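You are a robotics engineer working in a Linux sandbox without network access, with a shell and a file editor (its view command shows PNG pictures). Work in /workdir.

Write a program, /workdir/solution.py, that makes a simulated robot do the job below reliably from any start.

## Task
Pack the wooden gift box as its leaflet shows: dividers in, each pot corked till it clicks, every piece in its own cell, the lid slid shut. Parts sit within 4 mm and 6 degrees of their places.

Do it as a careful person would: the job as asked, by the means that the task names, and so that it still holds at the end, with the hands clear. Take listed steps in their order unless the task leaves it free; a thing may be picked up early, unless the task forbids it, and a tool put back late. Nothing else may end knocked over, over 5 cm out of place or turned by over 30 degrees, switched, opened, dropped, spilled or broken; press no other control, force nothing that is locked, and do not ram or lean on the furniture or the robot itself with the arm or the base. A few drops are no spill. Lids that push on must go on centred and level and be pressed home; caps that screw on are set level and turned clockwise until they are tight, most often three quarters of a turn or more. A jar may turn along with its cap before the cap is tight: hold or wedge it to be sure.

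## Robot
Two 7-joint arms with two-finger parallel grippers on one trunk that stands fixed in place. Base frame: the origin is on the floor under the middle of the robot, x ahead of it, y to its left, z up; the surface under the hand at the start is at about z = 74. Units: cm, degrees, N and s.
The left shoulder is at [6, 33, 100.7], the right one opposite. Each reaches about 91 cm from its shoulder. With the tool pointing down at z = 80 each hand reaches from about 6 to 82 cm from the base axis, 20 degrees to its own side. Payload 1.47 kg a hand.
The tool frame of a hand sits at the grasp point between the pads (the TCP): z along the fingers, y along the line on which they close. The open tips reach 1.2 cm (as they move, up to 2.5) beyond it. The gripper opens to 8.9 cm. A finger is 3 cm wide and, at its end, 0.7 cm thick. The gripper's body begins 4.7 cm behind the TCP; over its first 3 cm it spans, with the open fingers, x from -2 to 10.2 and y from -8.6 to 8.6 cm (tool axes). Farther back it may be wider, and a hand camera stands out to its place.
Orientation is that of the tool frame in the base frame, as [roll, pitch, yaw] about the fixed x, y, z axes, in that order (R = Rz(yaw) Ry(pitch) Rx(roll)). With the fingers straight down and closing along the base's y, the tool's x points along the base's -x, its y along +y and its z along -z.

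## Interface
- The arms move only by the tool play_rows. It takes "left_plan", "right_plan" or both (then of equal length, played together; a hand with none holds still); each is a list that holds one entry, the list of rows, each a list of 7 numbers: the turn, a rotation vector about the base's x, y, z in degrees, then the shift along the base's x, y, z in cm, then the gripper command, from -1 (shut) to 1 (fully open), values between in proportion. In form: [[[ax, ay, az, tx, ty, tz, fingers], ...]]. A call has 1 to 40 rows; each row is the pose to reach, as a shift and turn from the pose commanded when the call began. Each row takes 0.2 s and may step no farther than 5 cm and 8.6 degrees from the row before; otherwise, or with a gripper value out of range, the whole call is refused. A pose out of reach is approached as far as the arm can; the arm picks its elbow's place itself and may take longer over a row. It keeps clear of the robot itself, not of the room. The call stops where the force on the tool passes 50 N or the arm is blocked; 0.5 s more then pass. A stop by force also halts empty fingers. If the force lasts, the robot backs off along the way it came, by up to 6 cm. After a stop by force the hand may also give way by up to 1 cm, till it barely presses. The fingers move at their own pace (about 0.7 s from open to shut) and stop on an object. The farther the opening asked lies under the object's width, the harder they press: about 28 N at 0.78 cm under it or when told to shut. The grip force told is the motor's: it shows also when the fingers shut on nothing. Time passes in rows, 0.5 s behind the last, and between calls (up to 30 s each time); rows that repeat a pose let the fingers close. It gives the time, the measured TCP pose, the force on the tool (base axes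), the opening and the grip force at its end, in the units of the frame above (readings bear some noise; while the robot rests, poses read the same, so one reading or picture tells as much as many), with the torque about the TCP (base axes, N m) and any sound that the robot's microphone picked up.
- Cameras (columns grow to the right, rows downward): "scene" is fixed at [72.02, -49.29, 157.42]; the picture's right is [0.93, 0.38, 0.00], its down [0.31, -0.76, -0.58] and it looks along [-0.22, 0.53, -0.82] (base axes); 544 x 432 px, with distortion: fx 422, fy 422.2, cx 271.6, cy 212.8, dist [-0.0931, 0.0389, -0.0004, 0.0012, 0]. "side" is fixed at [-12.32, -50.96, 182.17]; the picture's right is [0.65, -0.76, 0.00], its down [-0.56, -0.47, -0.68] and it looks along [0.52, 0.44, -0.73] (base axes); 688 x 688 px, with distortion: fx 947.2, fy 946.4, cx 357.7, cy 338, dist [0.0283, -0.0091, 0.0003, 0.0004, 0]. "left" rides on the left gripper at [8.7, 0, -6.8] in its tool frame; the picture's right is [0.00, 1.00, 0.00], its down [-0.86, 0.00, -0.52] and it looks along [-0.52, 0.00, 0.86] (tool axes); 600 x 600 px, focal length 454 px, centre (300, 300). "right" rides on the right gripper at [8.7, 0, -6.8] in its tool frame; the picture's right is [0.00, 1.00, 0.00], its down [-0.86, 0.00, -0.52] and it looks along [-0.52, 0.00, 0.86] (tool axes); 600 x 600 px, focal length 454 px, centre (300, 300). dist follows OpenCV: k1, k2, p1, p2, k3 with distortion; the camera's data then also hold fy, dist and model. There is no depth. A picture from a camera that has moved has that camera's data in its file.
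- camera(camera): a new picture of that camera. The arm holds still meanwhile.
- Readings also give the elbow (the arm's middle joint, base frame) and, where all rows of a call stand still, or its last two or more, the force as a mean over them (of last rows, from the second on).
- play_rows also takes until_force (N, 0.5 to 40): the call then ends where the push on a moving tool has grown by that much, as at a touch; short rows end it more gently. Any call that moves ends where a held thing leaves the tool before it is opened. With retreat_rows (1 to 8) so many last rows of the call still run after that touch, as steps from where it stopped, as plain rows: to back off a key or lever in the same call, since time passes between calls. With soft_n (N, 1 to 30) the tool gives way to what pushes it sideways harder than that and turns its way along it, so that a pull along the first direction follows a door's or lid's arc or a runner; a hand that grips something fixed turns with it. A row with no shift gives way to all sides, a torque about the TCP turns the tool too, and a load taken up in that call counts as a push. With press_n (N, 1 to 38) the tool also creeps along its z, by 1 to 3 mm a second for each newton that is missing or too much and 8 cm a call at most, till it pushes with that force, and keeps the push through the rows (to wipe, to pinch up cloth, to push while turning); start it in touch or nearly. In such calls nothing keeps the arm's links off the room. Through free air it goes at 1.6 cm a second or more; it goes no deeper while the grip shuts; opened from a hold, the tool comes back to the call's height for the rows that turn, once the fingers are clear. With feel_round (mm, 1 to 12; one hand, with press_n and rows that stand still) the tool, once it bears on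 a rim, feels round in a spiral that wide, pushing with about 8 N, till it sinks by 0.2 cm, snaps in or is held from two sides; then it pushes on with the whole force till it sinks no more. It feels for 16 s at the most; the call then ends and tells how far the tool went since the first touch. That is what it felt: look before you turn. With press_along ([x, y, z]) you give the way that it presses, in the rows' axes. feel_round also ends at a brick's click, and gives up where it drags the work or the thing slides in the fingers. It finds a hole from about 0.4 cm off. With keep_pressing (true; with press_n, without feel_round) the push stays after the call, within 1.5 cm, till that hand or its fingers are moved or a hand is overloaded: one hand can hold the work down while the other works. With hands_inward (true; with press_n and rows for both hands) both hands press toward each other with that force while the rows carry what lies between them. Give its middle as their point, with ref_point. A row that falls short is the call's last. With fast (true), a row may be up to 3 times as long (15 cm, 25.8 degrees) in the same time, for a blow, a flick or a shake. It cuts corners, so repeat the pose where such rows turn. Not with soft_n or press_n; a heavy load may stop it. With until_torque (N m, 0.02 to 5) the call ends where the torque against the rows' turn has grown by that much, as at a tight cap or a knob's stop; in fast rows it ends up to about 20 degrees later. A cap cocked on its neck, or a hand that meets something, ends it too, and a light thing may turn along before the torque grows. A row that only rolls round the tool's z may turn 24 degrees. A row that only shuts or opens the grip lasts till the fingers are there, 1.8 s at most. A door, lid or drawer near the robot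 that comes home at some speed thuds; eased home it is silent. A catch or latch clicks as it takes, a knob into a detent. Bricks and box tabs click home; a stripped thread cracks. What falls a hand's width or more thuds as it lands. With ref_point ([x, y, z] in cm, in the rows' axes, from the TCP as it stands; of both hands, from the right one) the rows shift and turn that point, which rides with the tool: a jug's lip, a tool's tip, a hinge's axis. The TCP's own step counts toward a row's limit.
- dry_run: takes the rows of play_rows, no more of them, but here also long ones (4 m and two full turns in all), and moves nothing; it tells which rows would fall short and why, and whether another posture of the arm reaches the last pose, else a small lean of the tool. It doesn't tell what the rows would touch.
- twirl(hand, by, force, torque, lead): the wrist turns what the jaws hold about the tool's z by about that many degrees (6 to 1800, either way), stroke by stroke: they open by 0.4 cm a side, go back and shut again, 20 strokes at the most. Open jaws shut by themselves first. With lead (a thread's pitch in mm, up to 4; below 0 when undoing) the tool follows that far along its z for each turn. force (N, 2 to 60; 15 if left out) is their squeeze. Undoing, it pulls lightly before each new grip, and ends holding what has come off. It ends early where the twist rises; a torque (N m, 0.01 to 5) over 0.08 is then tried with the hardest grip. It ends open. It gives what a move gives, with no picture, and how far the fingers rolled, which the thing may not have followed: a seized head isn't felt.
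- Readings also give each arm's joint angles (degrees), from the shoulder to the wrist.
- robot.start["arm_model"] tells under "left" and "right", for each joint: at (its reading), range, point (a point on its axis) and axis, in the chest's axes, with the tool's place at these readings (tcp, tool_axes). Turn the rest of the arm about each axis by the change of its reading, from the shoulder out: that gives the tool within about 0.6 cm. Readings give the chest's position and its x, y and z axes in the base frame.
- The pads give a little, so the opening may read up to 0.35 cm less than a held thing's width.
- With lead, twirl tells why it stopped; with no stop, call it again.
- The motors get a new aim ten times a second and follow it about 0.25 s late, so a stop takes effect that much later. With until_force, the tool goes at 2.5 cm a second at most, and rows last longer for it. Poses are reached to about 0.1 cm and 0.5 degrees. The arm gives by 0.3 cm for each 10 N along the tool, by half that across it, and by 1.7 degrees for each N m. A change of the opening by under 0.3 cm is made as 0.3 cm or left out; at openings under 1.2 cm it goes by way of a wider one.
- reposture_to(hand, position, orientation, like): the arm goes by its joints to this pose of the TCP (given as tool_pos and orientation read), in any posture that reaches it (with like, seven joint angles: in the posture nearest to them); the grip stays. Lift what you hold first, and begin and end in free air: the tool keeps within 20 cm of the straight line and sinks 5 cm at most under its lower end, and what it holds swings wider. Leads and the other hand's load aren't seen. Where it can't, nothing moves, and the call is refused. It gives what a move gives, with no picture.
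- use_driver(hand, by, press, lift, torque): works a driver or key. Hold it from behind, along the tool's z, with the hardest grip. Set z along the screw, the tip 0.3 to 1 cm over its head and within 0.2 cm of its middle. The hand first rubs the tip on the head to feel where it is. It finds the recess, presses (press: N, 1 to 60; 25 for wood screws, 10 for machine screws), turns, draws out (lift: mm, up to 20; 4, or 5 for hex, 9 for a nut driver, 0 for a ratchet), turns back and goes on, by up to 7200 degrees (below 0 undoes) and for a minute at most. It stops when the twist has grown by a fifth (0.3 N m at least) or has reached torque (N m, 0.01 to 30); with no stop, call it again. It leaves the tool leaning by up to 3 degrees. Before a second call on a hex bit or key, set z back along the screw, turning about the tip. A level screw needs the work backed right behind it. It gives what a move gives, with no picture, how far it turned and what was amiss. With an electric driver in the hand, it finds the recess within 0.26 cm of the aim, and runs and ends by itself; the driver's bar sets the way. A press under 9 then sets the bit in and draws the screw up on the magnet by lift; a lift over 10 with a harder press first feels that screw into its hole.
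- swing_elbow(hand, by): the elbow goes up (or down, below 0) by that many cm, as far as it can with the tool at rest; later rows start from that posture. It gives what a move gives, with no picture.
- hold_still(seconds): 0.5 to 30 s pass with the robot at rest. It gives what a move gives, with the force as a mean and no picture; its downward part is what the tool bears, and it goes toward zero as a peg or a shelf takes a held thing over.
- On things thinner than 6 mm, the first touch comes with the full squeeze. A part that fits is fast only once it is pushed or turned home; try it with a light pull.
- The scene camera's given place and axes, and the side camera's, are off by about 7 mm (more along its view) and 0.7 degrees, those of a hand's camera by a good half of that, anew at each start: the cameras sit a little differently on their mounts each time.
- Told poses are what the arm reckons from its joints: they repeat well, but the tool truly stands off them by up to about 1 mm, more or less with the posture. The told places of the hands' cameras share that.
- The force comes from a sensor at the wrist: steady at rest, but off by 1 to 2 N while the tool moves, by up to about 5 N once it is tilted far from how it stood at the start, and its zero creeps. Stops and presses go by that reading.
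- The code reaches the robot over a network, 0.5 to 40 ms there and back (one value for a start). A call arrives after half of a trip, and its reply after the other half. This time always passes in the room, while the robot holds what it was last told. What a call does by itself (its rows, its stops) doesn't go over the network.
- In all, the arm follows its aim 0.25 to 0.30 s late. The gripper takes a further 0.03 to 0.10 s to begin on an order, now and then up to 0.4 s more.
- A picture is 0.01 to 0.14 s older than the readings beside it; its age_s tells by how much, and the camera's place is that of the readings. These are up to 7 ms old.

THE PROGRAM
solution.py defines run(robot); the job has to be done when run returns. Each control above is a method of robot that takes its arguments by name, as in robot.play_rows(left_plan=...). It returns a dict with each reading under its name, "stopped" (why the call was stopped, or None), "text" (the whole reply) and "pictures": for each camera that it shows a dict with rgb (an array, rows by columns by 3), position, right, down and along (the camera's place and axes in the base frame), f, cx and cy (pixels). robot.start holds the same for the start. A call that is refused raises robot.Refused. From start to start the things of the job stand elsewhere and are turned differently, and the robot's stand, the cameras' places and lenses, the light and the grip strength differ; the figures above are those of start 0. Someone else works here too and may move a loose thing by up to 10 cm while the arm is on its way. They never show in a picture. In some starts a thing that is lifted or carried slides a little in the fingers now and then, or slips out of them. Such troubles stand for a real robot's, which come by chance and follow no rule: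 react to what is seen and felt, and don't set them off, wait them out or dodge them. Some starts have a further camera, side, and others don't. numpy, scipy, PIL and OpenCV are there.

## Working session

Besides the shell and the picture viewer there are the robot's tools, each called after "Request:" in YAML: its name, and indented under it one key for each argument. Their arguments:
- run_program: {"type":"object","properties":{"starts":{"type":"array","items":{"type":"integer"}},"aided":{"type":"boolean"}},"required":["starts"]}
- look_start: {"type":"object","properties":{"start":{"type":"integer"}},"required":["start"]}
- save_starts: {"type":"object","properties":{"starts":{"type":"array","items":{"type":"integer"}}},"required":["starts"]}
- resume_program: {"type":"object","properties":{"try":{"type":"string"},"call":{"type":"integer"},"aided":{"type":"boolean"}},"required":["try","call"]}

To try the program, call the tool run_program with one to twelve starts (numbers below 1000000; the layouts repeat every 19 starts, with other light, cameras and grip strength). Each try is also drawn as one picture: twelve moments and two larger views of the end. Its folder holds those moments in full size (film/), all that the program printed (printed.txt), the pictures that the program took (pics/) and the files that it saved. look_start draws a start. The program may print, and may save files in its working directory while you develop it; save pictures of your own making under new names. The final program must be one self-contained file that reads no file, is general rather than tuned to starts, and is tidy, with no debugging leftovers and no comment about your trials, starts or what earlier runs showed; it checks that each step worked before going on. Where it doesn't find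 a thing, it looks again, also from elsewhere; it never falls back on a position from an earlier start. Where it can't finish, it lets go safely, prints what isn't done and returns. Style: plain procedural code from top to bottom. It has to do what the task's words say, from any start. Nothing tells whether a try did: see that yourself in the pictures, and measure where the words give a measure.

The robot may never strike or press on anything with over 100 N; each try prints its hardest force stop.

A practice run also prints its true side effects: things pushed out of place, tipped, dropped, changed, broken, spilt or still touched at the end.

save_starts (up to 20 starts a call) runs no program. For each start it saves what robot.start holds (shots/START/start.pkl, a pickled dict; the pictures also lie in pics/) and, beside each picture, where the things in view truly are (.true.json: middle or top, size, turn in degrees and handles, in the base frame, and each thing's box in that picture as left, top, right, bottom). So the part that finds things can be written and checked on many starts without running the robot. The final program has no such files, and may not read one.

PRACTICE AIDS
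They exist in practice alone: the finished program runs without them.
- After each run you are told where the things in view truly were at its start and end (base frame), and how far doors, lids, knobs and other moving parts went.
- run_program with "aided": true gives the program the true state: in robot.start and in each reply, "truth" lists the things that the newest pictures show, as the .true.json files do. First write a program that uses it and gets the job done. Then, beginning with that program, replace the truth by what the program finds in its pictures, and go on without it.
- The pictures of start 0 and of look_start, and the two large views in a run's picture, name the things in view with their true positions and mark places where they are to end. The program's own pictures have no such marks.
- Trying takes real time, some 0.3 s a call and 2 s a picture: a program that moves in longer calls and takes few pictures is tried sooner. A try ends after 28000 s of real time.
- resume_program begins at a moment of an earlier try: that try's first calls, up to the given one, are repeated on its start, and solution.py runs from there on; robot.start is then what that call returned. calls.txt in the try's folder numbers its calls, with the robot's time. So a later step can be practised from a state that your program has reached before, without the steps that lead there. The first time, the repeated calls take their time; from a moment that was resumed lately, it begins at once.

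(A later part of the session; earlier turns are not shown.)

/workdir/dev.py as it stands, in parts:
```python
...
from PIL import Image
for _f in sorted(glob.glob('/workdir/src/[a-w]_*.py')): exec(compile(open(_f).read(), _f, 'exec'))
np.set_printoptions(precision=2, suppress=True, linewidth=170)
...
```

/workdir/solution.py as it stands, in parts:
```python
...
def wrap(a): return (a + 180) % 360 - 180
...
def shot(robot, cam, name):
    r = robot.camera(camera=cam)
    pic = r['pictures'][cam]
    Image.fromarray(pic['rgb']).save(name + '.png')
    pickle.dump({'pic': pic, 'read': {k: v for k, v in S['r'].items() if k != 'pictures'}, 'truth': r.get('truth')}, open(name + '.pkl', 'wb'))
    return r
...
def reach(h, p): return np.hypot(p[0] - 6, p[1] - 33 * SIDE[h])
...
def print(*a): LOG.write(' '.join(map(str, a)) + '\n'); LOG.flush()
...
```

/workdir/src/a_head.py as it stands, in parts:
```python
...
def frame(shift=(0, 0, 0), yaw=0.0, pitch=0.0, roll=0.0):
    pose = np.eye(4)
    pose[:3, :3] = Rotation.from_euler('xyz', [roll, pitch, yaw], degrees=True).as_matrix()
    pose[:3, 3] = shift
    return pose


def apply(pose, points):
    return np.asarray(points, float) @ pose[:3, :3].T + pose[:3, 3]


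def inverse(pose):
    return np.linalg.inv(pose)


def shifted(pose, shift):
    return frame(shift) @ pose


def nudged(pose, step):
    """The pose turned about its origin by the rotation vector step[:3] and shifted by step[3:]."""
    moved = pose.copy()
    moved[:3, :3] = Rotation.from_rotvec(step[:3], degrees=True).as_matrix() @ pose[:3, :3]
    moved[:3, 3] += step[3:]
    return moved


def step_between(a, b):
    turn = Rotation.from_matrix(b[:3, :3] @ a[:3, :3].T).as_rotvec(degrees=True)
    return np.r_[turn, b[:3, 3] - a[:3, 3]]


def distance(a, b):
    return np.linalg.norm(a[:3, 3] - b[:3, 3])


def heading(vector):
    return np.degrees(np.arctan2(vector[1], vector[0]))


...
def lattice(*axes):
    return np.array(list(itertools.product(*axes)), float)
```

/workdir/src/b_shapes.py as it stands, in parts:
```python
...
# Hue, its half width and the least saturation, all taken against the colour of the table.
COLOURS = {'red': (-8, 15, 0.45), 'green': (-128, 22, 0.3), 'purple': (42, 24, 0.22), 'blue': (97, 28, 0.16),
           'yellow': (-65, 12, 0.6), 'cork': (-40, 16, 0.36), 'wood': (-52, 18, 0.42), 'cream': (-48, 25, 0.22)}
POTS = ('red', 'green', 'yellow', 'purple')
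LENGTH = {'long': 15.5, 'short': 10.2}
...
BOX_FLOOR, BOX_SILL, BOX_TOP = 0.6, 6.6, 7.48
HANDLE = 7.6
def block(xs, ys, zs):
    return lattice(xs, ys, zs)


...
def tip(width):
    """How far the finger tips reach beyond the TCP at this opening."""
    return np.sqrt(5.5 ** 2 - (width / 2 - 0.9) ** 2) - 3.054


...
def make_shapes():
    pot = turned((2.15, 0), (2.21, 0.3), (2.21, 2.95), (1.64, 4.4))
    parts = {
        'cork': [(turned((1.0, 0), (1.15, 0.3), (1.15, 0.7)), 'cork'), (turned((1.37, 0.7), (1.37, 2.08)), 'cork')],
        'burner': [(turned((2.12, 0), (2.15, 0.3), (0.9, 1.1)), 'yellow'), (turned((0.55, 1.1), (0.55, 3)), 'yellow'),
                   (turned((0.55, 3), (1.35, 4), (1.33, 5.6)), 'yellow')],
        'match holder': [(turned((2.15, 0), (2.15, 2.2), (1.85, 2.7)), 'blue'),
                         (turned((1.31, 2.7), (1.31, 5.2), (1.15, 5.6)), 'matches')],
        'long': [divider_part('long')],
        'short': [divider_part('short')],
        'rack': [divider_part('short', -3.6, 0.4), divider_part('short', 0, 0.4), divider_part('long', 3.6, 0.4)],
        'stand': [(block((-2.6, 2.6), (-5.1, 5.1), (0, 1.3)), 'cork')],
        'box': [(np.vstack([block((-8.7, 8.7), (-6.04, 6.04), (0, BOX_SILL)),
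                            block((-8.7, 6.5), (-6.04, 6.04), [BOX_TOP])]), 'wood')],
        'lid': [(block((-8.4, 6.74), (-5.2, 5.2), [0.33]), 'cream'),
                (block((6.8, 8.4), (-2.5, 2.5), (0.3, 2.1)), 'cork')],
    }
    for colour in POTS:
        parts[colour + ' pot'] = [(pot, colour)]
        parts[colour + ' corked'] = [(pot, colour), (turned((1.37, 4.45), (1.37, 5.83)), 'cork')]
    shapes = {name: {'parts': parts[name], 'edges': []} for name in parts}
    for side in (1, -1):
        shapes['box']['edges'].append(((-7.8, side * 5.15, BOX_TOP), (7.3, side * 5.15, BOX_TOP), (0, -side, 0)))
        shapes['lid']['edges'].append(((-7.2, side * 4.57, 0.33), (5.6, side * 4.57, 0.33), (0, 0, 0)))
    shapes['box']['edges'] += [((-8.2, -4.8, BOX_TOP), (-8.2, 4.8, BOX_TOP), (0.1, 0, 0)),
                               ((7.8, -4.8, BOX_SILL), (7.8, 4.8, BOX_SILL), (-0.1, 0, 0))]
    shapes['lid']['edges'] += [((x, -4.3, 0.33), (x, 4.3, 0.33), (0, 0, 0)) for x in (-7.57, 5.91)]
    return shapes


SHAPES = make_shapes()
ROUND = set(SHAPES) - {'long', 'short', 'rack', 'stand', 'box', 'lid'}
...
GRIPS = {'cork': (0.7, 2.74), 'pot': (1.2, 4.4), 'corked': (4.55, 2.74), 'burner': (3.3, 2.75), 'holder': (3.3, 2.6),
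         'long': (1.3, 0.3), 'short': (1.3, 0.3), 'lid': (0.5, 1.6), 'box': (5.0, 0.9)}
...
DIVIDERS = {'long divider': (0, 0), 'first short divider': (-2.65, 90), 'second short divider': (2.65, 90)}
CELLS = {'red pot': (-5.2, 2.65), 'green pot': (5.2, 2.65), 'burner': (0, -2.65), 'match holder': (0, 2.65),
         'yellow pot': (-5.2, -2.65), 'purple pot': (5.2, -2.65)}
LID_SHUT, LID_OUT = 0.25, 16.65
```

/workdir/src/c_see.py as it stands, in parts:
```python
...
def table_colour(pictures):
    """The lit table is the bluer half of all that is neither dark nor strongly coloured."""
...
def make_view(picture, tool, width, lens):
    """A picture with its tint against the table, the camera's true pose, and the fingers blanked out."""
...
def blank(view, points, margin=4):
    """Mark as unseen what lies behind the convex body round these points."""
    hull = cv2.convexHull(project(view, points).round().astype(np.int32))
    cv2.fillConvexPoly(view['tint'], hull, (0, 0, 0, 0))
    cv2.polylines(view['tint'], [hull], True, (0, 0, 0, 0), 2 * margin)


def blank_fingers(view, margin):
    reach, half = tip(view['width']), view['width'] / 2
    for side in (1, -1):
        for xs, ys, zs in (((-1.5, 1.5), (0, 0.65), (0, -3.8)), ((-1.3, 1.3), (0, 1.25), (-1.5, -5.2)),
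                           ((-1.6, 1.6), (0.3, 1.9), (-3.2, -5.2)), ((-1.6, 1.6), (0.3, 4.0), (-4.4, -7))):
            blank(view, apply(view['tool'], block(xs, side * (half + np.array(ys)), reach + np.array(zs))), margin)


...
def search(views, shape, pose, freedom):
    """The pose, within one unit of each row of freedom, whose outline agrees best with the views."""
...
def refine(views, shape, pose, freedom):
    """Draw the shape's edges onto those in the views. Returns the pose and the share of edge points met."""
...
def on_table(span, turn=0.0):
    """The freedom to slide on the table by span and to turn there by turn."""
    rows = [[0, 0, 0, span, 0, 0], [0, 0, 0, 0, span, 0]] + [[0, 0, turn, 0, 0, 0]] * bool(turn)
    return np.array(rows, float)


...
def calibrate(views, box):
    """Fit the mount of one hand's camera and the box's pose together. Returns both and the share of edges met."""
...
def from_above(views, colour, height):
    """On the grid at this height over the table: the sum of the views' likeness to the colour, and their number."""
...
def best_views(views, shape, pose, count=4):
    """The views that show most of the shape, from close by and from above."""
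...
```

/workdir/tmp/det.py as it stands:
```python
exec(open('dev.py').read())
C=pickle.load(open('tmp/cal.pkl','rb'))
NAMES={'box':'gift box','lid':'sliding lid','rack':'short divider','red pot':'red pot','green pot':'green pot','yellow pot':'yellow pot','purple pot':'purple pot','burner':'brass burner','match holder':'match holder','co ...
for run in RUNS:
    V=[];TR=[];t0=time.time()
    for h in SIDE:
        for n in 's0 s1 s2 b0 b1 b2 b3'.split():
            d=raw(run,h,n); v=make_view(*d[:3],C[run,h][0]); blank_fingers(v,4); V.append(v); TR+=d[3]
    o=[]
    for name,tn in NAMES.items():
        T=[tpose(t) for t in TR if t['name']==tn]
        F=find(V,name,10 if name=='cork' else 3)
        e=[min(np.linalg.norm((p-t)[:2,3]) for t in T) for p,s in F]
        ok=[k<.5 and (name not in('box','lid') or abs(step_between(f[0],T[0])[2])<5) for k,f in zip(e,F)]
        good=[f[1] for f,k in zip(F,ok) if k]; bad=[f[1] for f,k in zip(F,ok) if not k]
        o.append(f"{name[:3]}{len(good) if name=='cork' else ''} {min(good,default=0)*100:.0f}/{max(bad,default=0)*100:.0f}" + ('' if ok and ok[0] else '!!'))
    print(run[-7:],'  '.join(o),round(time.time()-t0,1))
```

```bash
cd /workdir; sed -i "s/'green': (-128, 22, 0.3)/'green': (-133, 20, 0.22)/" src/b_shapes.py
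cat > src/d_arm.py <<'E'

# ---------------------------------------------------------------- the arms

STATE = {}
OPEN = 8.9
HIGH = TABLE + 16


class Trouble(Exception):
    """A step did not go as planned, and the table has to be looked at anew."""


def call(control, **arguments):
    """Use one of the robot's moving controls, and note its readings and any sound."""
    reply = getattr(STATE['robot'], control)(**arguments)
    STATE['reply'] = reply
    STATE['heard'] += str(reply.get('heard') or '')
    return reply


def tool_pose(hand):
    roll, pitch, yaw = STATE['reply'][hand + '_orientation']
    return frame(STATE['reply'][hand + '_tool_pos'], yaw, pitch, roll)


def width_of(hand):
    return STATE['reply'][hand + '_grip_width']


def other(hand):
    return 'right' if hand == 'left' else 'left'


def pointing_down(position, yaw, lean=0.0):
    """A tool pose. At yaw 0 the camera is on the robot's side; a positive lean lowers the camera's side."""
    return frame(position, yaw, 180 - lean)


def raised(pose, height):
    return shifted(pose, max(0.0, height - pose[2, 3]) * UP)


def from_shoulder(hand, point):
    return np.array([point[0] - 6, point[1] - 33 * SIDE[hand]])


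def wrist_roll(hand, pose):
    """The tool's yaw against the line from the shoulder, 0 to 360. The last joint cannot pass through 0."""
    return (heading(pose[:3, 1]) - 90 - heading(from_shoulder(hand, pose[:3, 3]))) % 360


def slack(hand, pose):
    """How much farther the arm could stretch at this pose; below 0 it is out of reach."""
    wrist = pose[:3, 3] - 24.7 * pose[:3, 2] - (6, 33 * SIDE[hand], 100.7)
    along = wrist @ pose[:3, 2]
    stretch = np.hypot(np.sqrt(wrist @ wrist - along ** 2) - 7.6, along)
    return min(62.6 - stretch, stretch - 20, 162 - abs(wrist_roll(hand, pose) - 180))


def reaches(hand, pose, spare=0.0):
    return min(slack(hand, pose), slack(hand, raised(pose, HIGH))) >= spare


def upright_posture(hand, pose):
    """Joint angles with the arm in a vertical plane and the elbow on top."""
    wrist = pose[:3, 3] - 24.7 * pose[:3, 2]
    out, rise = np.linalg.norm(from_shoulder(hand, wrist)) - 7.6, wrist[2] - 100.7
    upper, lower, span = 29.77, 35.12, min(np.hypot(out, rise), 64.0)
    lift = np.degrees(np.arctan2(out, rise) - np.arccos((upper ** 2 + span ** 2 - lower ** 2) / (2 * upper * span)))
    bend = 180 - np.degrees(np.arccos((upper ** 2 + lower ** 2 - span ** 2) / (2 * upper * lower)))
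    shoulder, elbow = lift - 10.2, bend + 22.9
    angles = (-SIDE[hand] * heading(from_shoulder(hand, wrist)), shoulder, 0, elbow, 0, 180 - shoulder - elbow,
              SIDE[hand] * (wrist_roll(hand, pose) - 180))
    return [float(angle) for angle in angles]


def line(hand, start, end, stride=4.0):
    """Poses along the straight way from start to end, turning the way round that the last joint allows."""
    swing = heading(end[:3, 1]) - heading(start[:3, 1])
    bearing = heading(from_shoulder(hand, end[:3, 3])) - heading(from_shoulder(hand, start[:3, 3]))
    swing += 360 * round((wrist_roll(hand, end) - wrist_roll(hand, start) + bearing - swing) / 360)
    swing = np.array([0, 0, swing, 0, 0, 0])
    rest = step_between(start, nudged(end, -swing))
    turn = abs(swing[2]) + np.linalg.norm(rest[:3])
    count = int(max(np.linalg.norm(rest[3:]) / stride, turn / min(7.0, 6 * stride))) + 1
    return [nudged(nudged(start, rest * k / count), swing * k / count) for k in range(1, count + 1)]


def check_load(hand):
    load = STATE['load']
    if load and load['hand'] == hand and width_of(hand) < load['width'] - min(0.4, load['width'] / 2):
        raise Trouble(f"the {load['name']} slipped out of the fingers")


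def play(hand, poses, **options):
    """Move through the poses. Returns whether the move was stopped."""
    base, fingers = tool_pose(hand), 2 * STATE['opening'][hand] / OPEN - 1
    for first in range(0, len(poses), 24):
        batch = poses[first:first + 24]
        rows = [[*map(float, step_between(base, pose)), float(fingers)] for pose in batch]
        stopped = call('play_rows', **{hand + '_plan': [rows]}, **options)['stopped']
        check_load(hand)
        if stopped:
            return True
        base = batch[-1]
    return False


def go(hand, target, stride=4.0):
    """Move to the target through free air, and make up for what the move fell short."""
    for _ in range(3):
        if play(hand, line(hand, tool_pose(hand), target, stride) + [target]):
            raise Trouble(f'the {hand} hand was stopped on its way')
        error = step_between(tool_pose(hand), target)
        if np.linalg.norm(error[3:]) < 0.07 and np.linalg.norm(error[:3]) < 0.3:
            return
    if np.linalg.norm(error[3:]) > 0.4 or np.linalg.norm(error[:3]) > 2:
        raise Trouble(f'the {hand} hand fell short of its goal')


def feel(hand, target, force=6.0, stride=0.35):
    """Move towards the target until something is touched. Returns how much of the way is left."""
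    start = tool_pose(hand)
    play(hand, line(hand, start, target, stride), until_force=force)
    return (target - tool_pose(hand))[:3, 3] @ (target - start)[:3, 3] / distance(start, target)


def set_fingers(hand, width):
    if width != STATE['opening'][hand]:
        STATE['opening'][hand] = width
        play(hand, [tool_pose(hand)])


def rise(hand, height=HIGH):
    pose = tool_pose(hand)
    if pose[2, 3] < height - 0.5:
        play(hand, line(hand, pose, raised(pose, height)))


def swing_to(hand, target):
    """Take an empty hand to a pose high over the table."""
    rise(hand)
    orientation = Rotation.from_matrix(target[:3, :3]).as_euler('xyz', degrees=True)
    call('reposture_to', hand=hand, position=target[:3, 3].tolist(), orientation=orientation.tolist(),
         like=upright_posture(hand, target))


def park(hand):
    rest = pointing_down((30, 50 * SIDE[hand], TABLE + 30), 75 * SIDE[hand])
    if distance(tool_pose(hand), rest) > 2:
        swing_to(hand, rest)

E
cat > src/e_world.py <<'E'

# ---------------------------------------------------------------- looking at the table

def snap(hand):
    return STATE['robot'].camera(camera=hand)['pictures'][hand], tool_pose(hand), width_of(hand)


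def view_of(hand, shot, margin=4):
    view = make_view(*shot, STATE['lens'][hand])
    blank_fingers(view, margin)
    return view


def blank_shape(view, shape, pose, margin=5):
    for points, _ in shape['parts']:
        blank(view, apply(pose, points), margin)


def look(hand):
    return view_of(hand, snap(hand))


def tour(hand, poses):
    """A picture from each of these high poses."""
    park(other(hand))
    shots = []
    for pose in poses:
        swing_to(hand, pose)
        play(hand, [tool_pose(hand)], )
        shots.append(snap(hand))
        set_fingers(hand, OPEN)
    return shots


def overview_poses(hand, shift=(0, 0)):
    places = np.array([(42, 32), (60, 30), (60, 6), (42, 8)]) + shift
    return [pointing_down((x, y * SIDE[hand], TABLE + 33), 180, -15) for x, y in places]


def poses_round(hand, point, height):
    """Poses that show a point from four sides, as near to it as the arm reaches."""
    away = from_shoulder(hand, point)
    place = point[:2] - away / np.linalg.norm(away) * max(2, np.linalg.norm(away) - 63)
    return [pointing_down((*place, TABLE + height), heading(away) + roll) for roll in (30, 110, 190, 280)]


def look_round(hand, point, height=21):
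    return [view_of(hand, shot) for shot in tour(hand, poses_round(hand, point, height))]


def overview(shift=(0, 0)):
    rise('left')
    rise('right')
    return [view_of(hand, shot) for hand in SIDE for shot in tour(hand, overview_poses(hand, shift))]


def calibrate_cameras():
    """Find the box, and from four sides of it the true mounts of both cameras. Returns all views taken."""
    for shift in ((0, 0), (3, -4), (-5, 5)):
        shots = {}
        for hand in SIDE:
            set_fingers(hand, OPEN)
            shots[hand] = tour(hand, overview_poses(hand, shift))
            STATE['lens'][hand] = {'mount': np.eye(4), 'table': table_colour([shot[0] for shot in shots[hand]])}
        found = find([view_of(hand, shot, 25) for hand in SIDE for shot in shots[hand]], 'box')
        shares = []
        for hand in ('right', 'left') if found else ():
            box = found[0][0]
            shots[hand] += tour(hand, poses_round(hand, box[:3, 3], 21))
            views = [view_of(hand, shot, 25) for shot in shots[hand]]
            views = best_views(views[:4], SHAPES['box'], box, 2) + views[4:]
            mount, box, met = max((calibrate(views, box @ frame(yaw=flip)) for flip in (0, 180)), key=lambda c: c[2])
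            STATE['lens'][hand]['mount'] = mount
            shares.append(met)
        if shares and min(shares) > 0.5:
            return [view_of(hand, shot) for hand in SIDE for shot in shots[hand]]
    raise Trouble('the box was not seen well enough to set up the cameras')


def put(name, shape, pose):
    STATE['things'][name] = {'shape': shape, 'pose': pose}


def pose_of(name):
    if name not in STATE['things']:
        raise Trouble(f'the {name} was not found')
    return STATE['things'][name]['pose']


def shape_of(name):
    return SHAPES[STATE['things'][name]['shape']]


def bounds(shape):
    points = np.vstack([p for p, _ in shape['parts']])
    return points.min(axis=0), points.max(axis=0)


def taken(pose):
    """Whether this place lies within a thing that is already known."""
    for thing in STATE['things'].values():
        low, high = bounds(SHAPES[thing['shape']])
        local = apply(inverse(thing['pose']), pose[:3, 3])
        if (low[:2] < local[:2]).all() and (local[:2] < high[:2]).all():
            return True
    return False


def note_things(views):
    """Find what is still to be packed. Returns the names of what is missing."""
    STATE['things'] = {name: thing for name, thing in STATE['things'].items() if name == 'stand'}
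    wanted = [name for name in ('box', 'lid', 'burner', 'match holder', *(colour + ' pot' for colour in POTS))
              if name not in STATE['packed']]
    for name in wanted:
        shape = name.replace(' pot', ' corked') if name in STATE['corked'] else name
        for pose, score in find(views, shape):
            if score > 0.45 and not taken(pose):
                put(name, shape, pose)
                break
    if 'stand' not in STATE['things']:
        for pose, score in find(views, 'rack')[:1]:
            if score > 0.35:
                put('stand', 'stand', pose)
    for name, y in zip(DIVIDERS, (3.6, 0, -3.6)):
        if name not in STATE['packed']:
            wanted.append(name)
            if 'stand' in STATE['things']:
                put(name, name.split()[-2], pose_of('stand') @ frame((0, y, 0.4)))
    corks = [f'cork {k + 1}' for k in range(len(POTS) - len(STATE['corked']))]
    found = [pose for pose, score in find(views, 'cork', 12) if score > 0.5 and not taken(pose)] if corks else []
    for name, pose in zip(corks, found):
        put(name, 'cork', pose)
    return [name for name in wanted + corks if name not in STATE['things']]


def disc(cells):
    return (np.hypot(*np.mgrid[-cells:cells + 1, -cells:cells + 1]) <= cells + 0.3).astype(np.uint8)


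def note_clutter(views):
    """A height map of all else: whatever is not bare table counts as 5 cm high, and the leaflets slope up."""
    for view in views:
        for name, thing in STATE['things'].items():
            blank_shape(view, shape_of(name), thing['pose'])
    bare, seen = from_above(views, 'table', 0)
    clutter = (bare <= 0.3 * seen) & ((seen > 0) | (cv2.dilate(footprints(STATE['things']), disc(9)) == 0))
    clutter = cv2.morphologyEx(clutter.astype(np.uint8), cv2.MORPH_OPEN, disc(1))
    paper, seen = from_above(views, 'paper', 0)
    paper = cv2.morphologyEx((paper > 0.5 * seen).astype(np.uint8) & clutter, cv2.MORPH_CLOSE, disc(3))
    paper = np.maximum.accumulate(cv2.morphologyEx(paper, cv2.MORPH_OPEN, np.ones((5, 30), np.uint8)), axis=0)
    slope = cv2.dilate(np.minimum(1.4 * CELL * paper.cumsum(axis=0), 27), np.ones((1, 5), np.uint8))
    STATE['clutter'] = np.maximum(5.0 * clutter, slope).astype(np.float32)


def survey(views):
    """Note where everything is; where something is missing, look from other places as well."""
    for shift in ((4, -6), (-7, 8), None):
        missing = note_things(views)
        if not missing or shift is None:
            break
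        views = overview(shift) + (look_round('left', pose_of('box')[:3, 3]) if 'box' not in missing else [])
    note_clutter(views)


# ---------------------------------------------------------------- free room

MARGINS = ((0, 0.1), (1, 0.25), (2, 0.5), (3, 0.9), (5, 1.4))


def footprints(names):
    """A height map of these things."""
    heights = np.zeros(GRID.shape[:2], np.float32)
    for name in names:
        for points, _ in shape_of(name)['parts']:
            points, layer = apply(pose_of(name), points), np.zeros_like(heights)
            corners = ((points[:, :2] - GRID[0, 0])[:, ::-1] / CELL * 16).round().astype(np.int32)
            cv2.fillConvexPoly(layer, cv2.convexHull(corners), float(points[:, 2].max() - TABLE), shift=4)
            heights = np.maximum(heights, layer)
    return heights


def obstacles(*without):
    """Height maps of all but the named things, grown sideways and upwards by each of the margins."""
    heights = np.maximum(STATE['clutter'], footprints(name for name in STATE['things'] if name not in without))
    grown = [cv2.dilate(heights, disc(cells)) for cells, _ in MARGINS]
    return np.array([layer + over * (layer > 0) for layer, (_, over) in zip(grown, MARGINS)])


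def overlap(maps, points):
    """For each margin, how far each point lies under the map."""
    i, j = np.clip(((points[:, :2] - GRID[0, 0]) / CELL).round().astype(int), 0, np.array(GRID.shape[:2]) - 1).T
    return maps[:, i, j] - (points[:, 2] - TABLE)


def room(maps, points):
    """How clear the points are: above 0 they touch nothing, and each further 1 is a wider margin kept."""
    hit = (overlap(maps, points) > 0).mean(axis=1)
    return (hit == 0).sum() - hit.mean()


def hand_points(opening):
    """Points on the lower and outer sides of the gripper and its camera, in the tool's axes."""
    rungs = ((0, 0), (0.7, 0), (1.4, 0.75), (1.9, 3.2), (3.0, 4.6), (4.2, 6.0))
    fingers = [(x, side * (opening / 2 + out), tip(opening) - back)
               for x in (-1.5, 0, 1.5) for side in (1, -1) for out, back in rungs]
    return np.vstack([fingers, lattice(np.linspace(-2, 10.2, 10), np.linspace(-5, 5, 9), [-4.7]),
                      lattice(np.linspace(-4, 11.5, 7), np.linspace(-5.5, 5.5, 5), [-7.7, -14])])


def body_points(shape):
    low, high = bounds(shape)
    return lattice(*(np.linspace(low[k], high[k], int((high[k] - low[k]) / 1.2) + 2) for k in (0, 1)),
                   (low[2], high[2]))


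def free_places(name, yaws, margin):
    """Poses on the table at which the thing is clear of all else by the margin, those nearest to it first."""
    pose, places, costs = pose_of(name), [], []
    blocked = (obstacles(name)[0] > 0).astype(np.float32)
    corners = body_points(shape_of(name))
    size = int((np.hypot(corners[:, 0], corners[:, 1]).max() + margin) / CELL) + 2
    for yaw in yaws:
        shadow = np.zeros((2 * size + 1, 2 * size + 1), np.uint8)
        outline = (apply(frame(yaw=yaw), corners)[:, 1::-1] / CELL + size).round().astype(np.int32)
        cv2.fillConvexPoly(shadow, cv2.convexHull(outline), 1)
        shadow = cv2.dilate(shadow, disc(round(margin / CELL))).astype(np.float32)
        for x, y in GRID[::4, ::4][cv2.filter2D(blocked, -1, shadow)[::4, ::4] < 0.5]:
            places.append((x, y, yaw))
            costs.append(np.hypot(x - pose[0, 3], y - pose[1, 3]) + abs(wrap(yaw - heading(pose[:3, 0]))) / 12)
    return (frame((*places[k][:2], TABLE), places[k][2]) for k in np.argsort(costs))

E
cat > src/f_hand.py <<'E'

# ---------------------------------------------------------------- taking, carrying and setting down

def kind_of(name):
    return STATE['things'][name]['shape'].split()[-1]


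def grips(name, leans=(0,)):
    """The ways to hold a thing: tool poses in its own axes, each with the width between the fingers."""
    kind = kind_of(name)
    tips, width = GRIPS[kind]
    places = {'long': [(0, 0)], 'short': [(2.4, 0), (-2.4, 0)], 'lid': [(HANDLE, 0)], 'box': [(0, 5.6), (0, -5.6)]}
    yaws = (90, 270) if kind == 'lid' else (0, 180) if kind in places else range(0, 360, 10)
    ways = [(place, yaw, width) for place in places.get(kind, [(0, 0)]) for yaw in yaws]
    if kind == 'lid' and len(leans) > 1:
        ways += [((HANDLE, 0), yaw, 5.0) for yaw in (0, 180)]
    found = []
    for (place, yaw, width), lean in itertools.product(ways, leans):
        lowest = tips if not lean else max(0.3, tips - 0.7) + 1.45 * np.sin(np.radians(abs(lean)))
        found.append((pointing_down((*place, lowest), yaw, lean) @ frame((0, 0, -tip(width))), width))
    return found


def rank(hand, tool, width, maps):
    """How good it is to bring the opened hand to this pose; below 0 it is out of reach or touches something."""
    if not reaches(hand, tool):
        return -np.inf
    lean = np.degrees(np.arccos(min(1.0, -tool[2, 2])))
    ease = min(abs(wrap(wrist_roll(hand, tool))), 100) / 300 + min(slack(hand, tool), 8) / 24
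    return room(maps, apply(tool, hand_points(width + 2))) * (1 - lean / 50) + 0.1 * ease


def best_grip(hand, name, ways=None, maps=None):
    """The best of the ways to hold the thing where it is, as (rank, tool pose in its axes, width)."""
    maps = obstacles(name) if maps is None else maps
    ranked = [(rank(hand, pose_of(name) @ grip, width, maps), grip, width)
              for grip, width in (grips(name) if ways is None else ways)]
    return max(ranked, key=lambda entry: entry[0], default=(-np.inf, None, None))


def travel(hand, target):
    """Up as far as the way needs, across, and down to the target."""
    start, load = tool_pose(hand), STATE['load']
    if not load and (distance(start, target) > 12 or len(line(hand, start, target)) > 8):
        park(other(hand))
        swing_to(hand, raised(target, HIGH))
        return go(hand, target)
    points = hand_points(width_of(hand))
    if load:
        points = np.vstack([points, apply(inverse(load['grip']), body_points(shape_of(load['name'])))])
    maps, plans = obstacles(load and load['name'])[3:4], []
    middle = (start[:3, 3] + target[:3, 3]) / 2
    for pull in (0, 8, 16):
        inward = from_shoulder(hand, middle) * pull / np.linalg.norm(from_shoulder(hand, middle))
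        stops = [start, *(shifted(pose, (*(middle[:2] - inward - pose[:2, 3]), 0)) for pose in (start, target) if pull),
                 target]
        way = [pose for a, b in zip(stops, stops[1:]) for pose in line(hand, a, b, 1.0)]
        height = max(start[2, 3], target[2, 3], *(pose[2, 3] + overlap(maps, apply(pose, points)).max() for pose in way))
        if all(slack(hand, raised(pose, height)) > -1.2 for pose in way):
            plans.append((height + pull / 4, height, stops))
    if not plans:
        raise Trouble(f'there is no free way for the {hand} hand')
    _, height, stops = min(plans, key=lambda plan: plan[0])
    stops = [start] + [raised(pose, height) for pose in stops]
    stride = 2.0 if load else 4.0
    if play(hand, [pose for a, b in zip(stops, stops[1:]) for pose in line(hand, a, b, stride)]):
        raise Trouble(f'the {hand} hand was stopped on its way')
    go(hand, target, stride)


def freedom_of(name, span):
    return on_table(span, 0 if STATE['things'][name]['shape'] in ROUND else 3 * span)


def check_place(hand, name, span=1.2, least=0.42):
    """Look at a thing from where the hand is, and note its pose. Returns by how much that has changed."""
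    view, load, old = look(hand), STATE['load'], pose_of(name)
    if load and load['name'] != name:
        blank_load(view)
    pose, score = fit([view], shape_of(name), old, freedom_of(name, span))
    if score < least:
        raise Trouble(f'the {name} is not where it was')
    STATE['things'][name]['pose'] = pose
    step = step_between(old, pose)
    return np.linalg.norm(step[3:]) + abs(step[2]) / 8


def blank_load(view):
    load = STATE['load']
    pose = view['tool'] @ inverse(load['grip'])
    if load['name'] == 'lid':
        for xs, ys in (((-8.4, -7.5), (-5.5, 5.5)), ((5.9, 8.4), (-5.5, 5.5)),
                       ((-8.4, 8.4), (4.5, 5.5)), ((-8.4, 8.4), (-5.5, -4.5))):
            blank(view, apply(pose, block(xs, ys, (0, 0.35))), 3)
        blank(view, apply(pose, SHAPES['lid']['parts'][1][0]))
    else:
        blank_shape(view, shape_of(load['name']), pose, 10)


def hover_over(hand, name, pose_for, least=0.42):
    """Go to the pose that belongs to the thing's pose, and follow the thing until it is seen to stay put."""
    for _ in range(5):
        travel(hand, pose_for(pose_of(name)))
        if check_place(hand, name, least=least) < 0.35:
            return
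    raise Trouble(f'the {name} does not stay put')


def take(hand, name, grip, width):
    """Look at the thing, grip it in the given way, and note how it sits in the hand."""
    park(other(hand))
    kind, top = kind_of(name), bounds(shape_of(name))[1][2]
    back = frame((0, 0, -(top - grip[2, 3] + tip(width) + (3.0 if kind in ('lid', 'box') else 2.2))))
    rise(hand, pose_of(name)[2, 3] + top + 4)
    set_fingers(hand, min(OPEN, width + 2))
    if kind in LENGTH:
        views = []
        for side in (5, -5):
            travel(hand, raised(pose_of(name) @ grip @ frame((0, side, 0)), HIGH))
            views.append(look(hand))
        pose, score = fit(views, shape_of(name), pose_of(name), on_table(0.6, 2))
        if score < 0.4:
            raise Trouble(f'the {name} is not in its stand')
        STATE['things'][name]['pose'] = pose
    else:
        hover_over(hand, name, lambda pose: pose @ grip @ back)
    go(hand, pose_of(name) @ grip @ back)
    if feel(hand, pose_of(name) @ grip, stride=0.5) > 0.4:
        raise Trouble(f'the fingers met something on the way down to the {name}')
    if name in STATE['things'] and STATE['things'][name]['shape'] in ROUND and check_place(hand, name, 0.8, 0.3) > 0.5:
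        raise Trouble(f'the {name} is not between the fingers')
    set_fingers(hand, 0)
    if abs(width_of(hand) - width) > min(0.35, width / 2):
        raise Trouble(f'the fingers did not close on the {name}')
    seat = inverse(tool_pose(hand)) @ pose_of(name)
    planned = inverse(grip)
    seat[1, 3] = planned[1, 3]
    if STATE['things'][name]['shape'] not in ROUND:
        seat[:3, :3] = planned[:3, :3]
    STATE['load'] = {'hand': hand, 'name': name, 'grip': inverse(seat), 'width': width_of(hand)}


def holding_at(pose):
    """The tool pose that puts the held thing at this pose."""
    return pose @ STATE['load']['grip']


def load_pose():
    return tool_pose(STATE['load']['hand']) @ inverse(STATE['load']['grip'])


def let_go(hand, by=1.6):
    """Open the fingers by so much and draw them straight back."""
    load, pose = STATE['load'], tool_pose(hand)
    STATE['things'][load['name']]['pose'] = load_pose()
    STATE['load'] = None
    set_fingers(hand, min(OPEN, load['width'] + by))
    play(hand, line(hand, pose, pose @ frame((0, 0, -5.5)), 1.5))


def set_down(hand, pose):
    """Carry the held thing to this pose on the table and leave it there."""
    name = STATE['load']['name']
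    travel(hand, holding_at(shifted(pose, 1.3 * UP)))
    if feel(hand, holding_at(shifted(pose, -0.3 * UP)), 8 if name == 'box' else 5, 0.2) > 1.3:
        raise Trouble(f'the {name} met something before it reached the table')
    let_go(hand)
    STATE['things'][name]['pose'] = pose


def shift_thing(name, suits, margin):
    """Move a thing, with whichever hand reaches it, to the nearest free place that suits."""
    maps, source = obstacles(name), pose_of(name)
    is_round = STATE['things'][name]['shape'] in ROUND
    ways = [(rank(hand, source @ grip, width, maps), hand, grip, width)
            for hand in SIDE for grip, width in grips(name, (0,) if name == 'box' else (0, -18, -32))]
    ways = sorted((way for way in ways if way[0] > -np.inf), key=lambda way: -way[0])
    ways = [way for way in ways if way[0] > min(ways[0][0] - 1, 1)]
    for pose in free_places(name, [heading(source[:3, 0])] if is_round else range(0, 360, 15), margin) if ways else ():
        if suits(pose):
            for _, hand, grip, width in ways:
                if rank(hand, pose @ grip, width, maps) > 1:
                    take(hand, name, grip, width)
                    return set_down(hand, pose)
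    raise Trouble(f'there is no way to move the {name} to a better place')


def bring_near(name, hand, ways=None):
    """See to it that this hand can take the thing in one of the ways. Returns the best way."""
    ways = grips(name) if ways is None else ways
    if best_grip(hand, name, ways)[0] == -np.inf:
        maps = obstacles(name)
        shift_thing(name, lambda pose: any(reaches(hand, pose @ grip, 3) and rank(hand, pose @ grip, width, maps) > 2
                                           for grip, width in ways[::1 + len(ways) // 10]), 2.0)
    return best_grip(hand, name, ways)[1:]

E
cat > src/g_job.py <<'E'

# ---------------------------------------------------------------- the job

def divider_ways(hand, name, box, spare=0.0):
    """The ways to hold a divider with which this hand can also set it into the box, each with its pose there."""
    x, yaw = DIVIDERS[name]
    return [(grip, width, seat) for grip, width in grips(name) for flip in (0, 180)
            for seat in [frame((x, 0, BOX_FLOOR), yaw + flip)]
            if reaches(hand, pose_of(name) @ grip)
            and all(reaches(hand, box @ seat @ frame(yaw=turn) @ grip, spare) for turn in (0, 22))]


def cell_poses(hand, name, box, spare=0.0):
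    """Tool poses over a cell that this hand reaches, closing along the box; their height is still to be set."""
    x, y = CELLS[name]
    poses = [box @ pointing_down((x, y, 8), yaw) for yaw in (90, 270)]
    return [pose for pose in poses if reaches(hand, pose, spare)]


def lid_ways(hand, box, maps, spare=0.0):
    """The ways to hold the lid with which this hand can slide it in, with nothing in its way."""
    places = [box @ frame((x, 0, BOX_SILL)) for x in (LID_OUT + 1, LID_OUT / 2, LID_SHUT)]
    points = body_points(SHAPES['lid'])
    return [(grip, width) for grip, width in grips('lid')
            if all(reaches(hand, place @ grip, spare) for place in places)
            and all(room(maps, apply(place, np.vstack([points, apply(grip, hand_points(width))]))) > 3
                    for place in places)]


def box_suits(box, maps, spare):
    """Whether all that is left to do can be done with the box at this pose."""
    todo = [name for name in (*CELLS, *DIVIDERS) if name not in STATE['packed']]
    return (all(any(cell_poses(hand, name, box, spare) for hand in SIDE) for name in todo if name in CELLS)
            and any(lid_ways(hand, box, maps, spare) for hand in SIDE)
            and all(any(divider_ways(hand, name, box, spare) for hand in SIDE) for name in todo if name in DIVIDERS))


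def settle_box():
    """Move the box only if its cells are out of reach or the lid has no room to slide in."""
    maps = obstacles(*(name for name in STATE['things'] if name != 'stand'))
    pose_of('lid')
    if not box_suits(pose_of('box'), maps, 0.0):
        shift_thing('box', lambda box: box_suits(box, maps, 1.5), 1.2)
        hand = min(SIDE, key=lambda hand: distance(tool_pose(hand), pose_of('box')))
        check_box(hand)


def check_box(hand):
    """Measure the box from above with an empty hand."""
    views = [view_of(hand, shot) for shot in tour(hand, poses_round(hand, pose_of('box')[:3, 3], 21)[1:3])]
    pose, score = fit(views, SHAPES['box'], pose_of('box'), on_table(1.5, 6))
    if score < 0.55:
        raise Trouble('the box is not where it was')
    put('box', 'box', pose)
    return views


def pack(name):
    STATE['packed'].append(name)
    del STATE['things'][name]


def fit_divider(name):
    """Lower a divider into the box at a slant, square it up over the ribs, and push it to the floor."""
    maps = obstacles(name)
    ways = [(rank(hand, pose_of(name) @ grip, width, maps) + min(slack(hand, pose_of('box') @ seat @ grip), 6) / 6
             - len(line(hand, pose_of(name) @ grip, pose_of('box') @ seat @ grip)) / 50, hand, grip, width, seat)
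            for hand in SIDE for grip, width, seat in divider_ways(hand, name, pose_of('box'))]
    if not ways:
        raise Trouble(f'no hand can bring the {name} to the box')
    _, hand, grip, width, seat = max(ways, key=lambda way: way[0])
    take(hand, name, grip, width)

    def at(box, height, slant):
        return holding_at(box @ seat @ frame((0, 0, height - BOX_FLOOR), slant))
    play(hand, line(hand, tool_pose(hand), shifted(tool_pose(hand), 2.5 * UP), 0.8))
    hover_over(hand, 'box', lambda box: at(box, BOX_TOP + 1.5, 22), 0.5)
    box = pose_of('box')
    go(hand, at(box, BOX_TOP + 1.5, 22))
    over_ribs = 4.1 if kind_of(name) == 'long' else 4.8
    if feel(hand, at(box, over_ribs, 22), 4) > 0.3:
        raise Trouble(f'the {name} met the rim of the box')
    go(hand, at(box, over_ribs, 0), 0.5)
    if feel(hand, at(box, BOX_FLOOR - 0.35, 0), 10, 0.25) > 1.1:
        raise Trouble(f'the {name} did not slide into its slots')
    let_go(hand, 1.2)
    pack(name)


def cork(name):
    """Set a cork into the pot where it stands, then press it with shut fingers until it clicks."""
    corks = [other_name for other_name in STATE['things'] if other_name.startswith('cork')]
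    if not corks:
        raise Trouble('no cork was found')
    mouth = [(pointing_down((0, 0, 6.7), yaw), 2.74) for yaw in range(0, 360, 10)]
    hands = [hand for hand in SIDE if best_grip(hand, name, mouth)[0] > -np.inf]
    if not hands:
        hands = [min(SIDE, key=lambda hand: np.linalg.norm(from_shoulder(hand, pose_of(name)[:3, 3])))]
        bring_near(name, hands[0], mouth)

    def merit(choice):
        hand, which = choice
        return (min(best_grip(hand, which)[0], 3).__max__ if False else max(-6, min(best_grip(hand, which)[0], 3))) \
            + bool(cell_poses(hand, name, pose_of('box'))) / 2 - distance(pose_of(which), pose_of(name)) / 15
    hand, which = max(itertools.product(hands, corks), key=merit)
    take(hand, which, *bring_near(which, hand))
    over = best_grip(hand, name, mouth, obstacles(name, which))[1]
    spin = frame(yaw=heading(over[:3, 1]) - heading(STATE['load']['grip'][:3, 1]))

    def at(pot, height):
        return holding_at(pot @ frame((0, 0, height)) @ spin)
    hover_over(hand, name, lambda pot: at(pot, 7.0), 0.35)
    pot = pose_of(name)
    go(hand, at(pot, 5.5))
    STATE['heard'] = ''
    left = feel(hand, at(pot, 3.3), 7, 0.2)
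    if not 0.15 < left < 1.5:
        raise Trouble(f'the cork did not enter the {name}')
    let_go(hand)
    del STATE['things'][which]
    put(name, name.replace(' pot', ' corked'), pot)
    STATE['corked'].append(name)
    press_cork(hand, name, over)


def press_cork(hand, name, over):
    """Press on the cork's top with shut fingers."""
    set_fingers(hand, 0)
    check_place(hand, name, 0.8, 0.3)
    on_top = pose_of(name) @ frame((0, 0, 5.85 + tip(0) - over[2, 3])) @ over
    go(hand, shifted(on_top, 1.2 * UP))
    feel(hand, shifted(on_top, -0.4 * UP), 5, 0.15)
    for force in (20, 30, 38):
        if 'snap' not in STATE['heard']:
            play(hand, [tool_pose(hand)] * 8, press_n=force)
    if 'snap' not in STATE['heard']:
        raise Trouble(f'the cork of the {name} did not click')
    STATE['clicked'].append(name)
    go(hand, shifted(on_top, 2.5 * UP))


def fit_piece(name):
    """Cork it if it is a pot, and stand it in its cell."""
    pose_of(name)
    if name.endswith('pot') and name not in STATE['corked']:
        cork(name)
    hands = [hand for hand in SIDE if cell_poses(hand, name, pose_of('box'))]
    if not hands:
        raise Trouble(f'no hand reaches the cell of the {name}')
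    hand = max(hands, key=lambda hand: min(best_grip(hand, name)[0], 3) - distance(tool_pose(hand), pose_of(name)) / 50)
    take(hand, name, *bring_near(name, hand))
    maps = obstacles(name, 'box')
    over = max(cell_poses(hand, name, pose_of('box')),
               key=lambda pose: min(rank(hand, pose, 2.7, maps), 4) - len(line(hand, tool_pose(hand), pose)) / 50)
    spin = frame(yaw=heading((inverse(pose_of('box')) @ over)[:3, 1]) - heading(STATE['load']['grip'][:3, 1]))

    def at(box, height):
        return holding_at(box @ frame((*CELLS[name], height)) @ spin)
    hover_over(hand, 'box', lambda box: at(box, BOX_TOP + 1.3), 0.5)
    box = pose_of('box')
    go(hand, at(box, BOX_TOP + 1.3))
    left = feel(hand, at(box, BOX_FLOOR + 1.6), 5, 0.5)
    if left > 0.3 or feel(hand, at(box, BOX_FLOOR - 0.15), 4, 0.2) > 1.3:
        raise Trouble(f'the {name} did not go down into its cell')
    let_go(hand, 0.5)
    pack(name)


def fit_lid():
    """Lay the lid's far edge on the sill and slide it home."""
    maps = obstacles('box', 'lid')
    ways = {hand: lid_ways(hand, pose_of('box'), maps) for hand in SIDE}
    if not any(ways.values()):
        raise Trouble('the lid has no room to slide in')
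    hand = max((hand for hand in SIDE if ways[hand]), key=lambda hand: best_grip(hand, 'lid', ways[hand])[0])
    take(hand, 'lid', *bring_near('lid', hand, ways[hand]))

    def at(box, x, height, dip=0.0):
        return holding_at(box @ frame((x + HANDLE, 0, height), pitch=-dip) @ frame((-HANDLE, 0, 0)))
    hover_over(hand, 'box', lambda box: at(box, 2, BOX_TOP + 2), 0.45)
    box, load, view = pose_of('box'), STATE['load'], look(hand)
    axes = np.kron(np.eye(2), box[:3, :3].T)
    seen = search([view], SHAPES['lid'], load_pose(), axes[[1, 4, 5]] * [[2], [0.3], [0.8]])
    seen, met = refine([view], SHAPES['lid'], seen, axes * [[2], [0.3], [0.3], [0.03], [0.2], [0.3]])
    load['grip'] = inverse(seen) @ view['tool']
    go(hand, at(box, LID_OUT, BOX_TOP + 1.2, 1), 2.0)
    go(hand, at(box, LID_OUT, BOX_SILL + 0.18, 1), 0.5)
    feel(hand, at(box, LID_OUT - 3, BOX_SILL + 0.1, 0.5), 8, 0.2)
    feel(hand, at(box, LID_SHUT + 2, BOX_SILL + 0.03), 8, 0.5)
    feel(hand, at(box, LID_SHUT - 0.3, BOX_SILL + 0.03), 8, 0.2)
    let_go(hand)
    pack('lid')


def give_up_load():
    """Leave the hands empty and high: what is still held is set down on the nearest free place."""
    load = STATE['load']
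    if load:
        hand, name = load['hand'], load['name']
        try:
            check_load(hand)
            rise(hand, tool_pose(hand)[2, 3] + 2)
            STATE['things'][name]['pose'] = load_pose()
            maps = obstacles(name)
            set_down(hand, next(pose for pose in free_places(name, [heading(load_pose()[:3, 0])], 2.0)
                                if rank(hand, holding_at(pose), load['width'], maps) > 1))
        except (Trouble, StopIteration):
            STATE['load'] = None
    for hand in SIDE:
        if tool_pose(hand)[2, 3] < HIGH - 0.5:
            set_fingers(hand, min(OPEN, max(STATE['opening'][hand], width_of(hand) + 0.5)))
            rise(hand)
        set_fingers(hand, OPEN)


def run(robot):
    STATE.update(robot=robot, reply=robot.start, heard='', opening={'left': OPEN, 'right': OPEN}, lens={},
                 things={}, load=None, corked=[], clicked=[], packed=[])
    steps = [*DIVIDERS, *CELLS, 'lid']
    troubles = 0
    survey(calibrate_cameras())
    while troubles < 5 and len(STATE['packed']) < len(steps):
        name = next(name for name in steps if name not in STATE['packed'])
        try:
            settle_box()
            if name in DIVIDERS:
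                fit_divider(name)
            elif name in CELLS:
                fit_piece(name)
            else:
                fit_lid()
        except (Trouble, robot.Refused) as trouble:
            print(f'Trying again: {trouble}.')
            troubles += 1
            give_up_load()
            survey(overview())
    for hand in SIDE:
        park(hand)
    left = [name for name in steps if name not in STATE['packed']]
    print('Not done: ' + ', '.join(left) + '.' if left else 'The box is packed and shut.')
E
python3 - <<'E'
s=open('/workdir/src/g_job.py').read()
s=s.replace("""(min(best_grip(hand, which)[0], 3).__max__ if False else max(-6, min(best_grip(hand, which)[0], 3))) \\
            + bool(cell_poses(hand, name, pose_of('box'))) / 2 - distance(pose_of(which), pose_of(name)) / 15""","""(np.clip(best_grip(hand, which)[0], -6, 3) + bool(cell_poses(hand, name, pose_of('box'))) / 2
                - distance(pose_of(which), pose_of(name)) / 15)""")
open('/workdir/src/g_job.py','w').write(s)
E
sed -i 's/play(hand, \[tool_pose(hand)\], )/play(hand, [tool_pose(hand)])/' src/e_world.py
cat > src/x_dev.py <<'E'


# ======== development logging (not part of the final program)
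import pickle, time, traceback, copy, builtins
np.set_printoptions(precision=2, suppress=True, linewidth=250)
_LOG = open('log.txt', 'w'); _N = {'pic': 0, 'depth': 0, 'truth': []}
def _log(*a):
    _LOG.write(f"{STATE['reply']['time']:6.1f} " + '  ' * _N['depth'] + ' '.join(map(str, a)) + '\n'); _LOG.flush()
def _s(x):
    if isinstance(x, np.ndarray) and x.shape == (4, 4): return f"[{x[0,3]:.2f} {x[1,3]:.2f} {x[2,3]:.2f} y{heading(x[:3,1])-90:.1f} t{np.degrees(np.arccos(min(1,abs(x[2,2])))):.1f}]"
    if isinstance(x, (float, np.floating)): return f'{x:.2f}'
    if isinstance(x, tuple): return '(' + ' '.join(_s(k) for k in x) + ')'
    if isinstance(x, (str, int, bool)) or x is None: return str(x)
    if isinstance(x, list) and all(isinstance(k, str) for k in x): return str(x)
    return '.'
def _wrap(name, enter=True):
    f = globals()[name]
    def g(*a, **k):
        if enter: _log(name, *[_s(x) for x in a]); _N['depth'] += 1
        try: r = f(*a, **k)
        except Trouble as e:
            if not hasattr(e, 'logged'): _log('TROUBLE', e); e.logged = 1
            raise
        finally: _N['depth'] -= enter
        if not enter: _log(name, *[_s(x) for x in a], '->', _s(r))
        return r
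    globals()[name] = g
for _n in DEV_ENTER: _wrap(_n)
for _n in DEV_LEAVE: _wrap(_n, False)
_call = call
def call(control, **k):
    r = _call(control, **k); _N['calls'] = _N.get('calls', 0) + 1
    h = k.get('hand') or ('left' if 'left_plan' in k else 'right'); opt = {a: b for a, b in k.items() if a in ('until_force', 'press_n', 'soft_n')}
    _log('.', _N['calls'], control[:4], h[0], len(k[h + '_plan'][0]) if h + '_plan' in k else '', opt or '', _s(tool_pose(h)), 'w', width_of(h), 'F', r[h + '_wrist_force'], 'M', r[h + '_moment'], 'j', [round(r[h + '_joint angles'][i]) for i in (2, 4, 6)], (r['stopped'] or '')[:60], 'HEARD ' + str(r['heard']) if r.get('heard') else '')
    return r
def snap(hand):
    r = STATE['robot'].camera(camera=hand); _N['calls'] = _N.get('calls', 0) + 1
    shot = r['pictures'][hand], tool_pose(hand), width_of(hand); _N['pic'] += 1; _N['truth'] = r.get('truth') or []
    pickle.dump({'hand': hand, 'shot': ({**shot[0], 'rgb': cv2.imencode('.png', shot[0]['rgb'])[1]}, *shot[1:]), 'truth': _N['truth'], 'state': {k: v for k, v in STATE.items() if k not in ('robot', 'reply', 'clutter')}}, open(f"v{_N['pic']:03d}.pkl", 'wb'))
    _log('pic', _N['pic'], hand)
    if STATE['load'] and _N['truth']:
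        p = load_pose(); c = apply(p, np.mean(bounds(shape_of(STATE['load']['name'])), axis=0))
        t = min(_N['truth'], key=lambda t: np.linalg.norm(t['centre'] - c))
        _log('HELD', t['name'], (t['centre'] - c) @ tool_pose(hand)[:3, :3], 'tilt', t.get('tilt'), 'yaw', round(wrap(t.get('yaw', 0) - heading(p[:3, 0])), 1))
    return shot
_fit = fit
def fit(views, shape, pose, freedom):
    r = _fit(views, shape, pose, freedom)
    if not _N.get('quiet'):
        name = [k for k in SHAPES if SHAPES[k] is shape]; c = apply(r[0], np.mean(bounds(shape), axis=0))
        t = min(_N['truth'], key=lambda t: np.linalg.norm(t['centre'] - c), default=None)
        _log('fit', name, _s(r), 'moved', step_between(pose, r[0])[2:], *(('err', c - t['centre'], round(wrap(heading(r[0][:3, 0]) - t.get('yaw', 0)), 1)) if t else ()))
    return r
_find = find
def find(views, name, *a):
    _N['quiet'] = 1; r = _find(views, name, *a); _N['quiet'] = 0
    _log('find', name, *[f'({p[0,3]:.1f} {p[1,3]:.1f} {heading(p[:3,0]):.0f}) {s:.2f}' for p, s in r[:6 if name == 'cork' else 2]])
    return r
_note_clutter = note_clutter
def note_clutter(views):
    _note_clutter(views); pickle.dump({k: v for k, v in STATE.items() if k != 'robot'}, open(f"s{_N['pic']:03d}.pkl", 'wb'))
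_run = run
def run(robot):
    t = time.process_time()
    try: _run(robot)
    except Exception: _log(traceback.format_exc()); print(traceback.format_exc()[-600:])
    _log('END cpu', time.process_time() - t)
E
cat > build.py <<'E'
import glob, sys, re
s = ''.join(open(f).read() for f in sorted(glob.glob('/workdir/src/[a-w]_*.py')))
s = re.sub(r'\n{4,}', '\n\n\n', s).rstrip() + '\n'
if 'final' not in sys.argv:
    have = lambda names: [n for n in names.split() if f'def {n}(' in s]
    s += f"\nDEV_ENTER = {have('take set_down shift_thing fit_divider fit_piece fit_lid cork press_cork let_go give_up_load survey travel check_box hover_over stand_up recover')}\nDEV_LEAVE = {have('calibrate feel note_things check_place')}\n" + open('/workdir/src/x_dev.py').read()
    for f in sys.argv[1:]: s += open(f).read()
compile(s, 'solution.py', 'exec'); open('/workdir/solution.py', 'w').write(s); print(len(s.splitlines()), 'lines')
E
python3 build.py
```

```text
1307 lines
```

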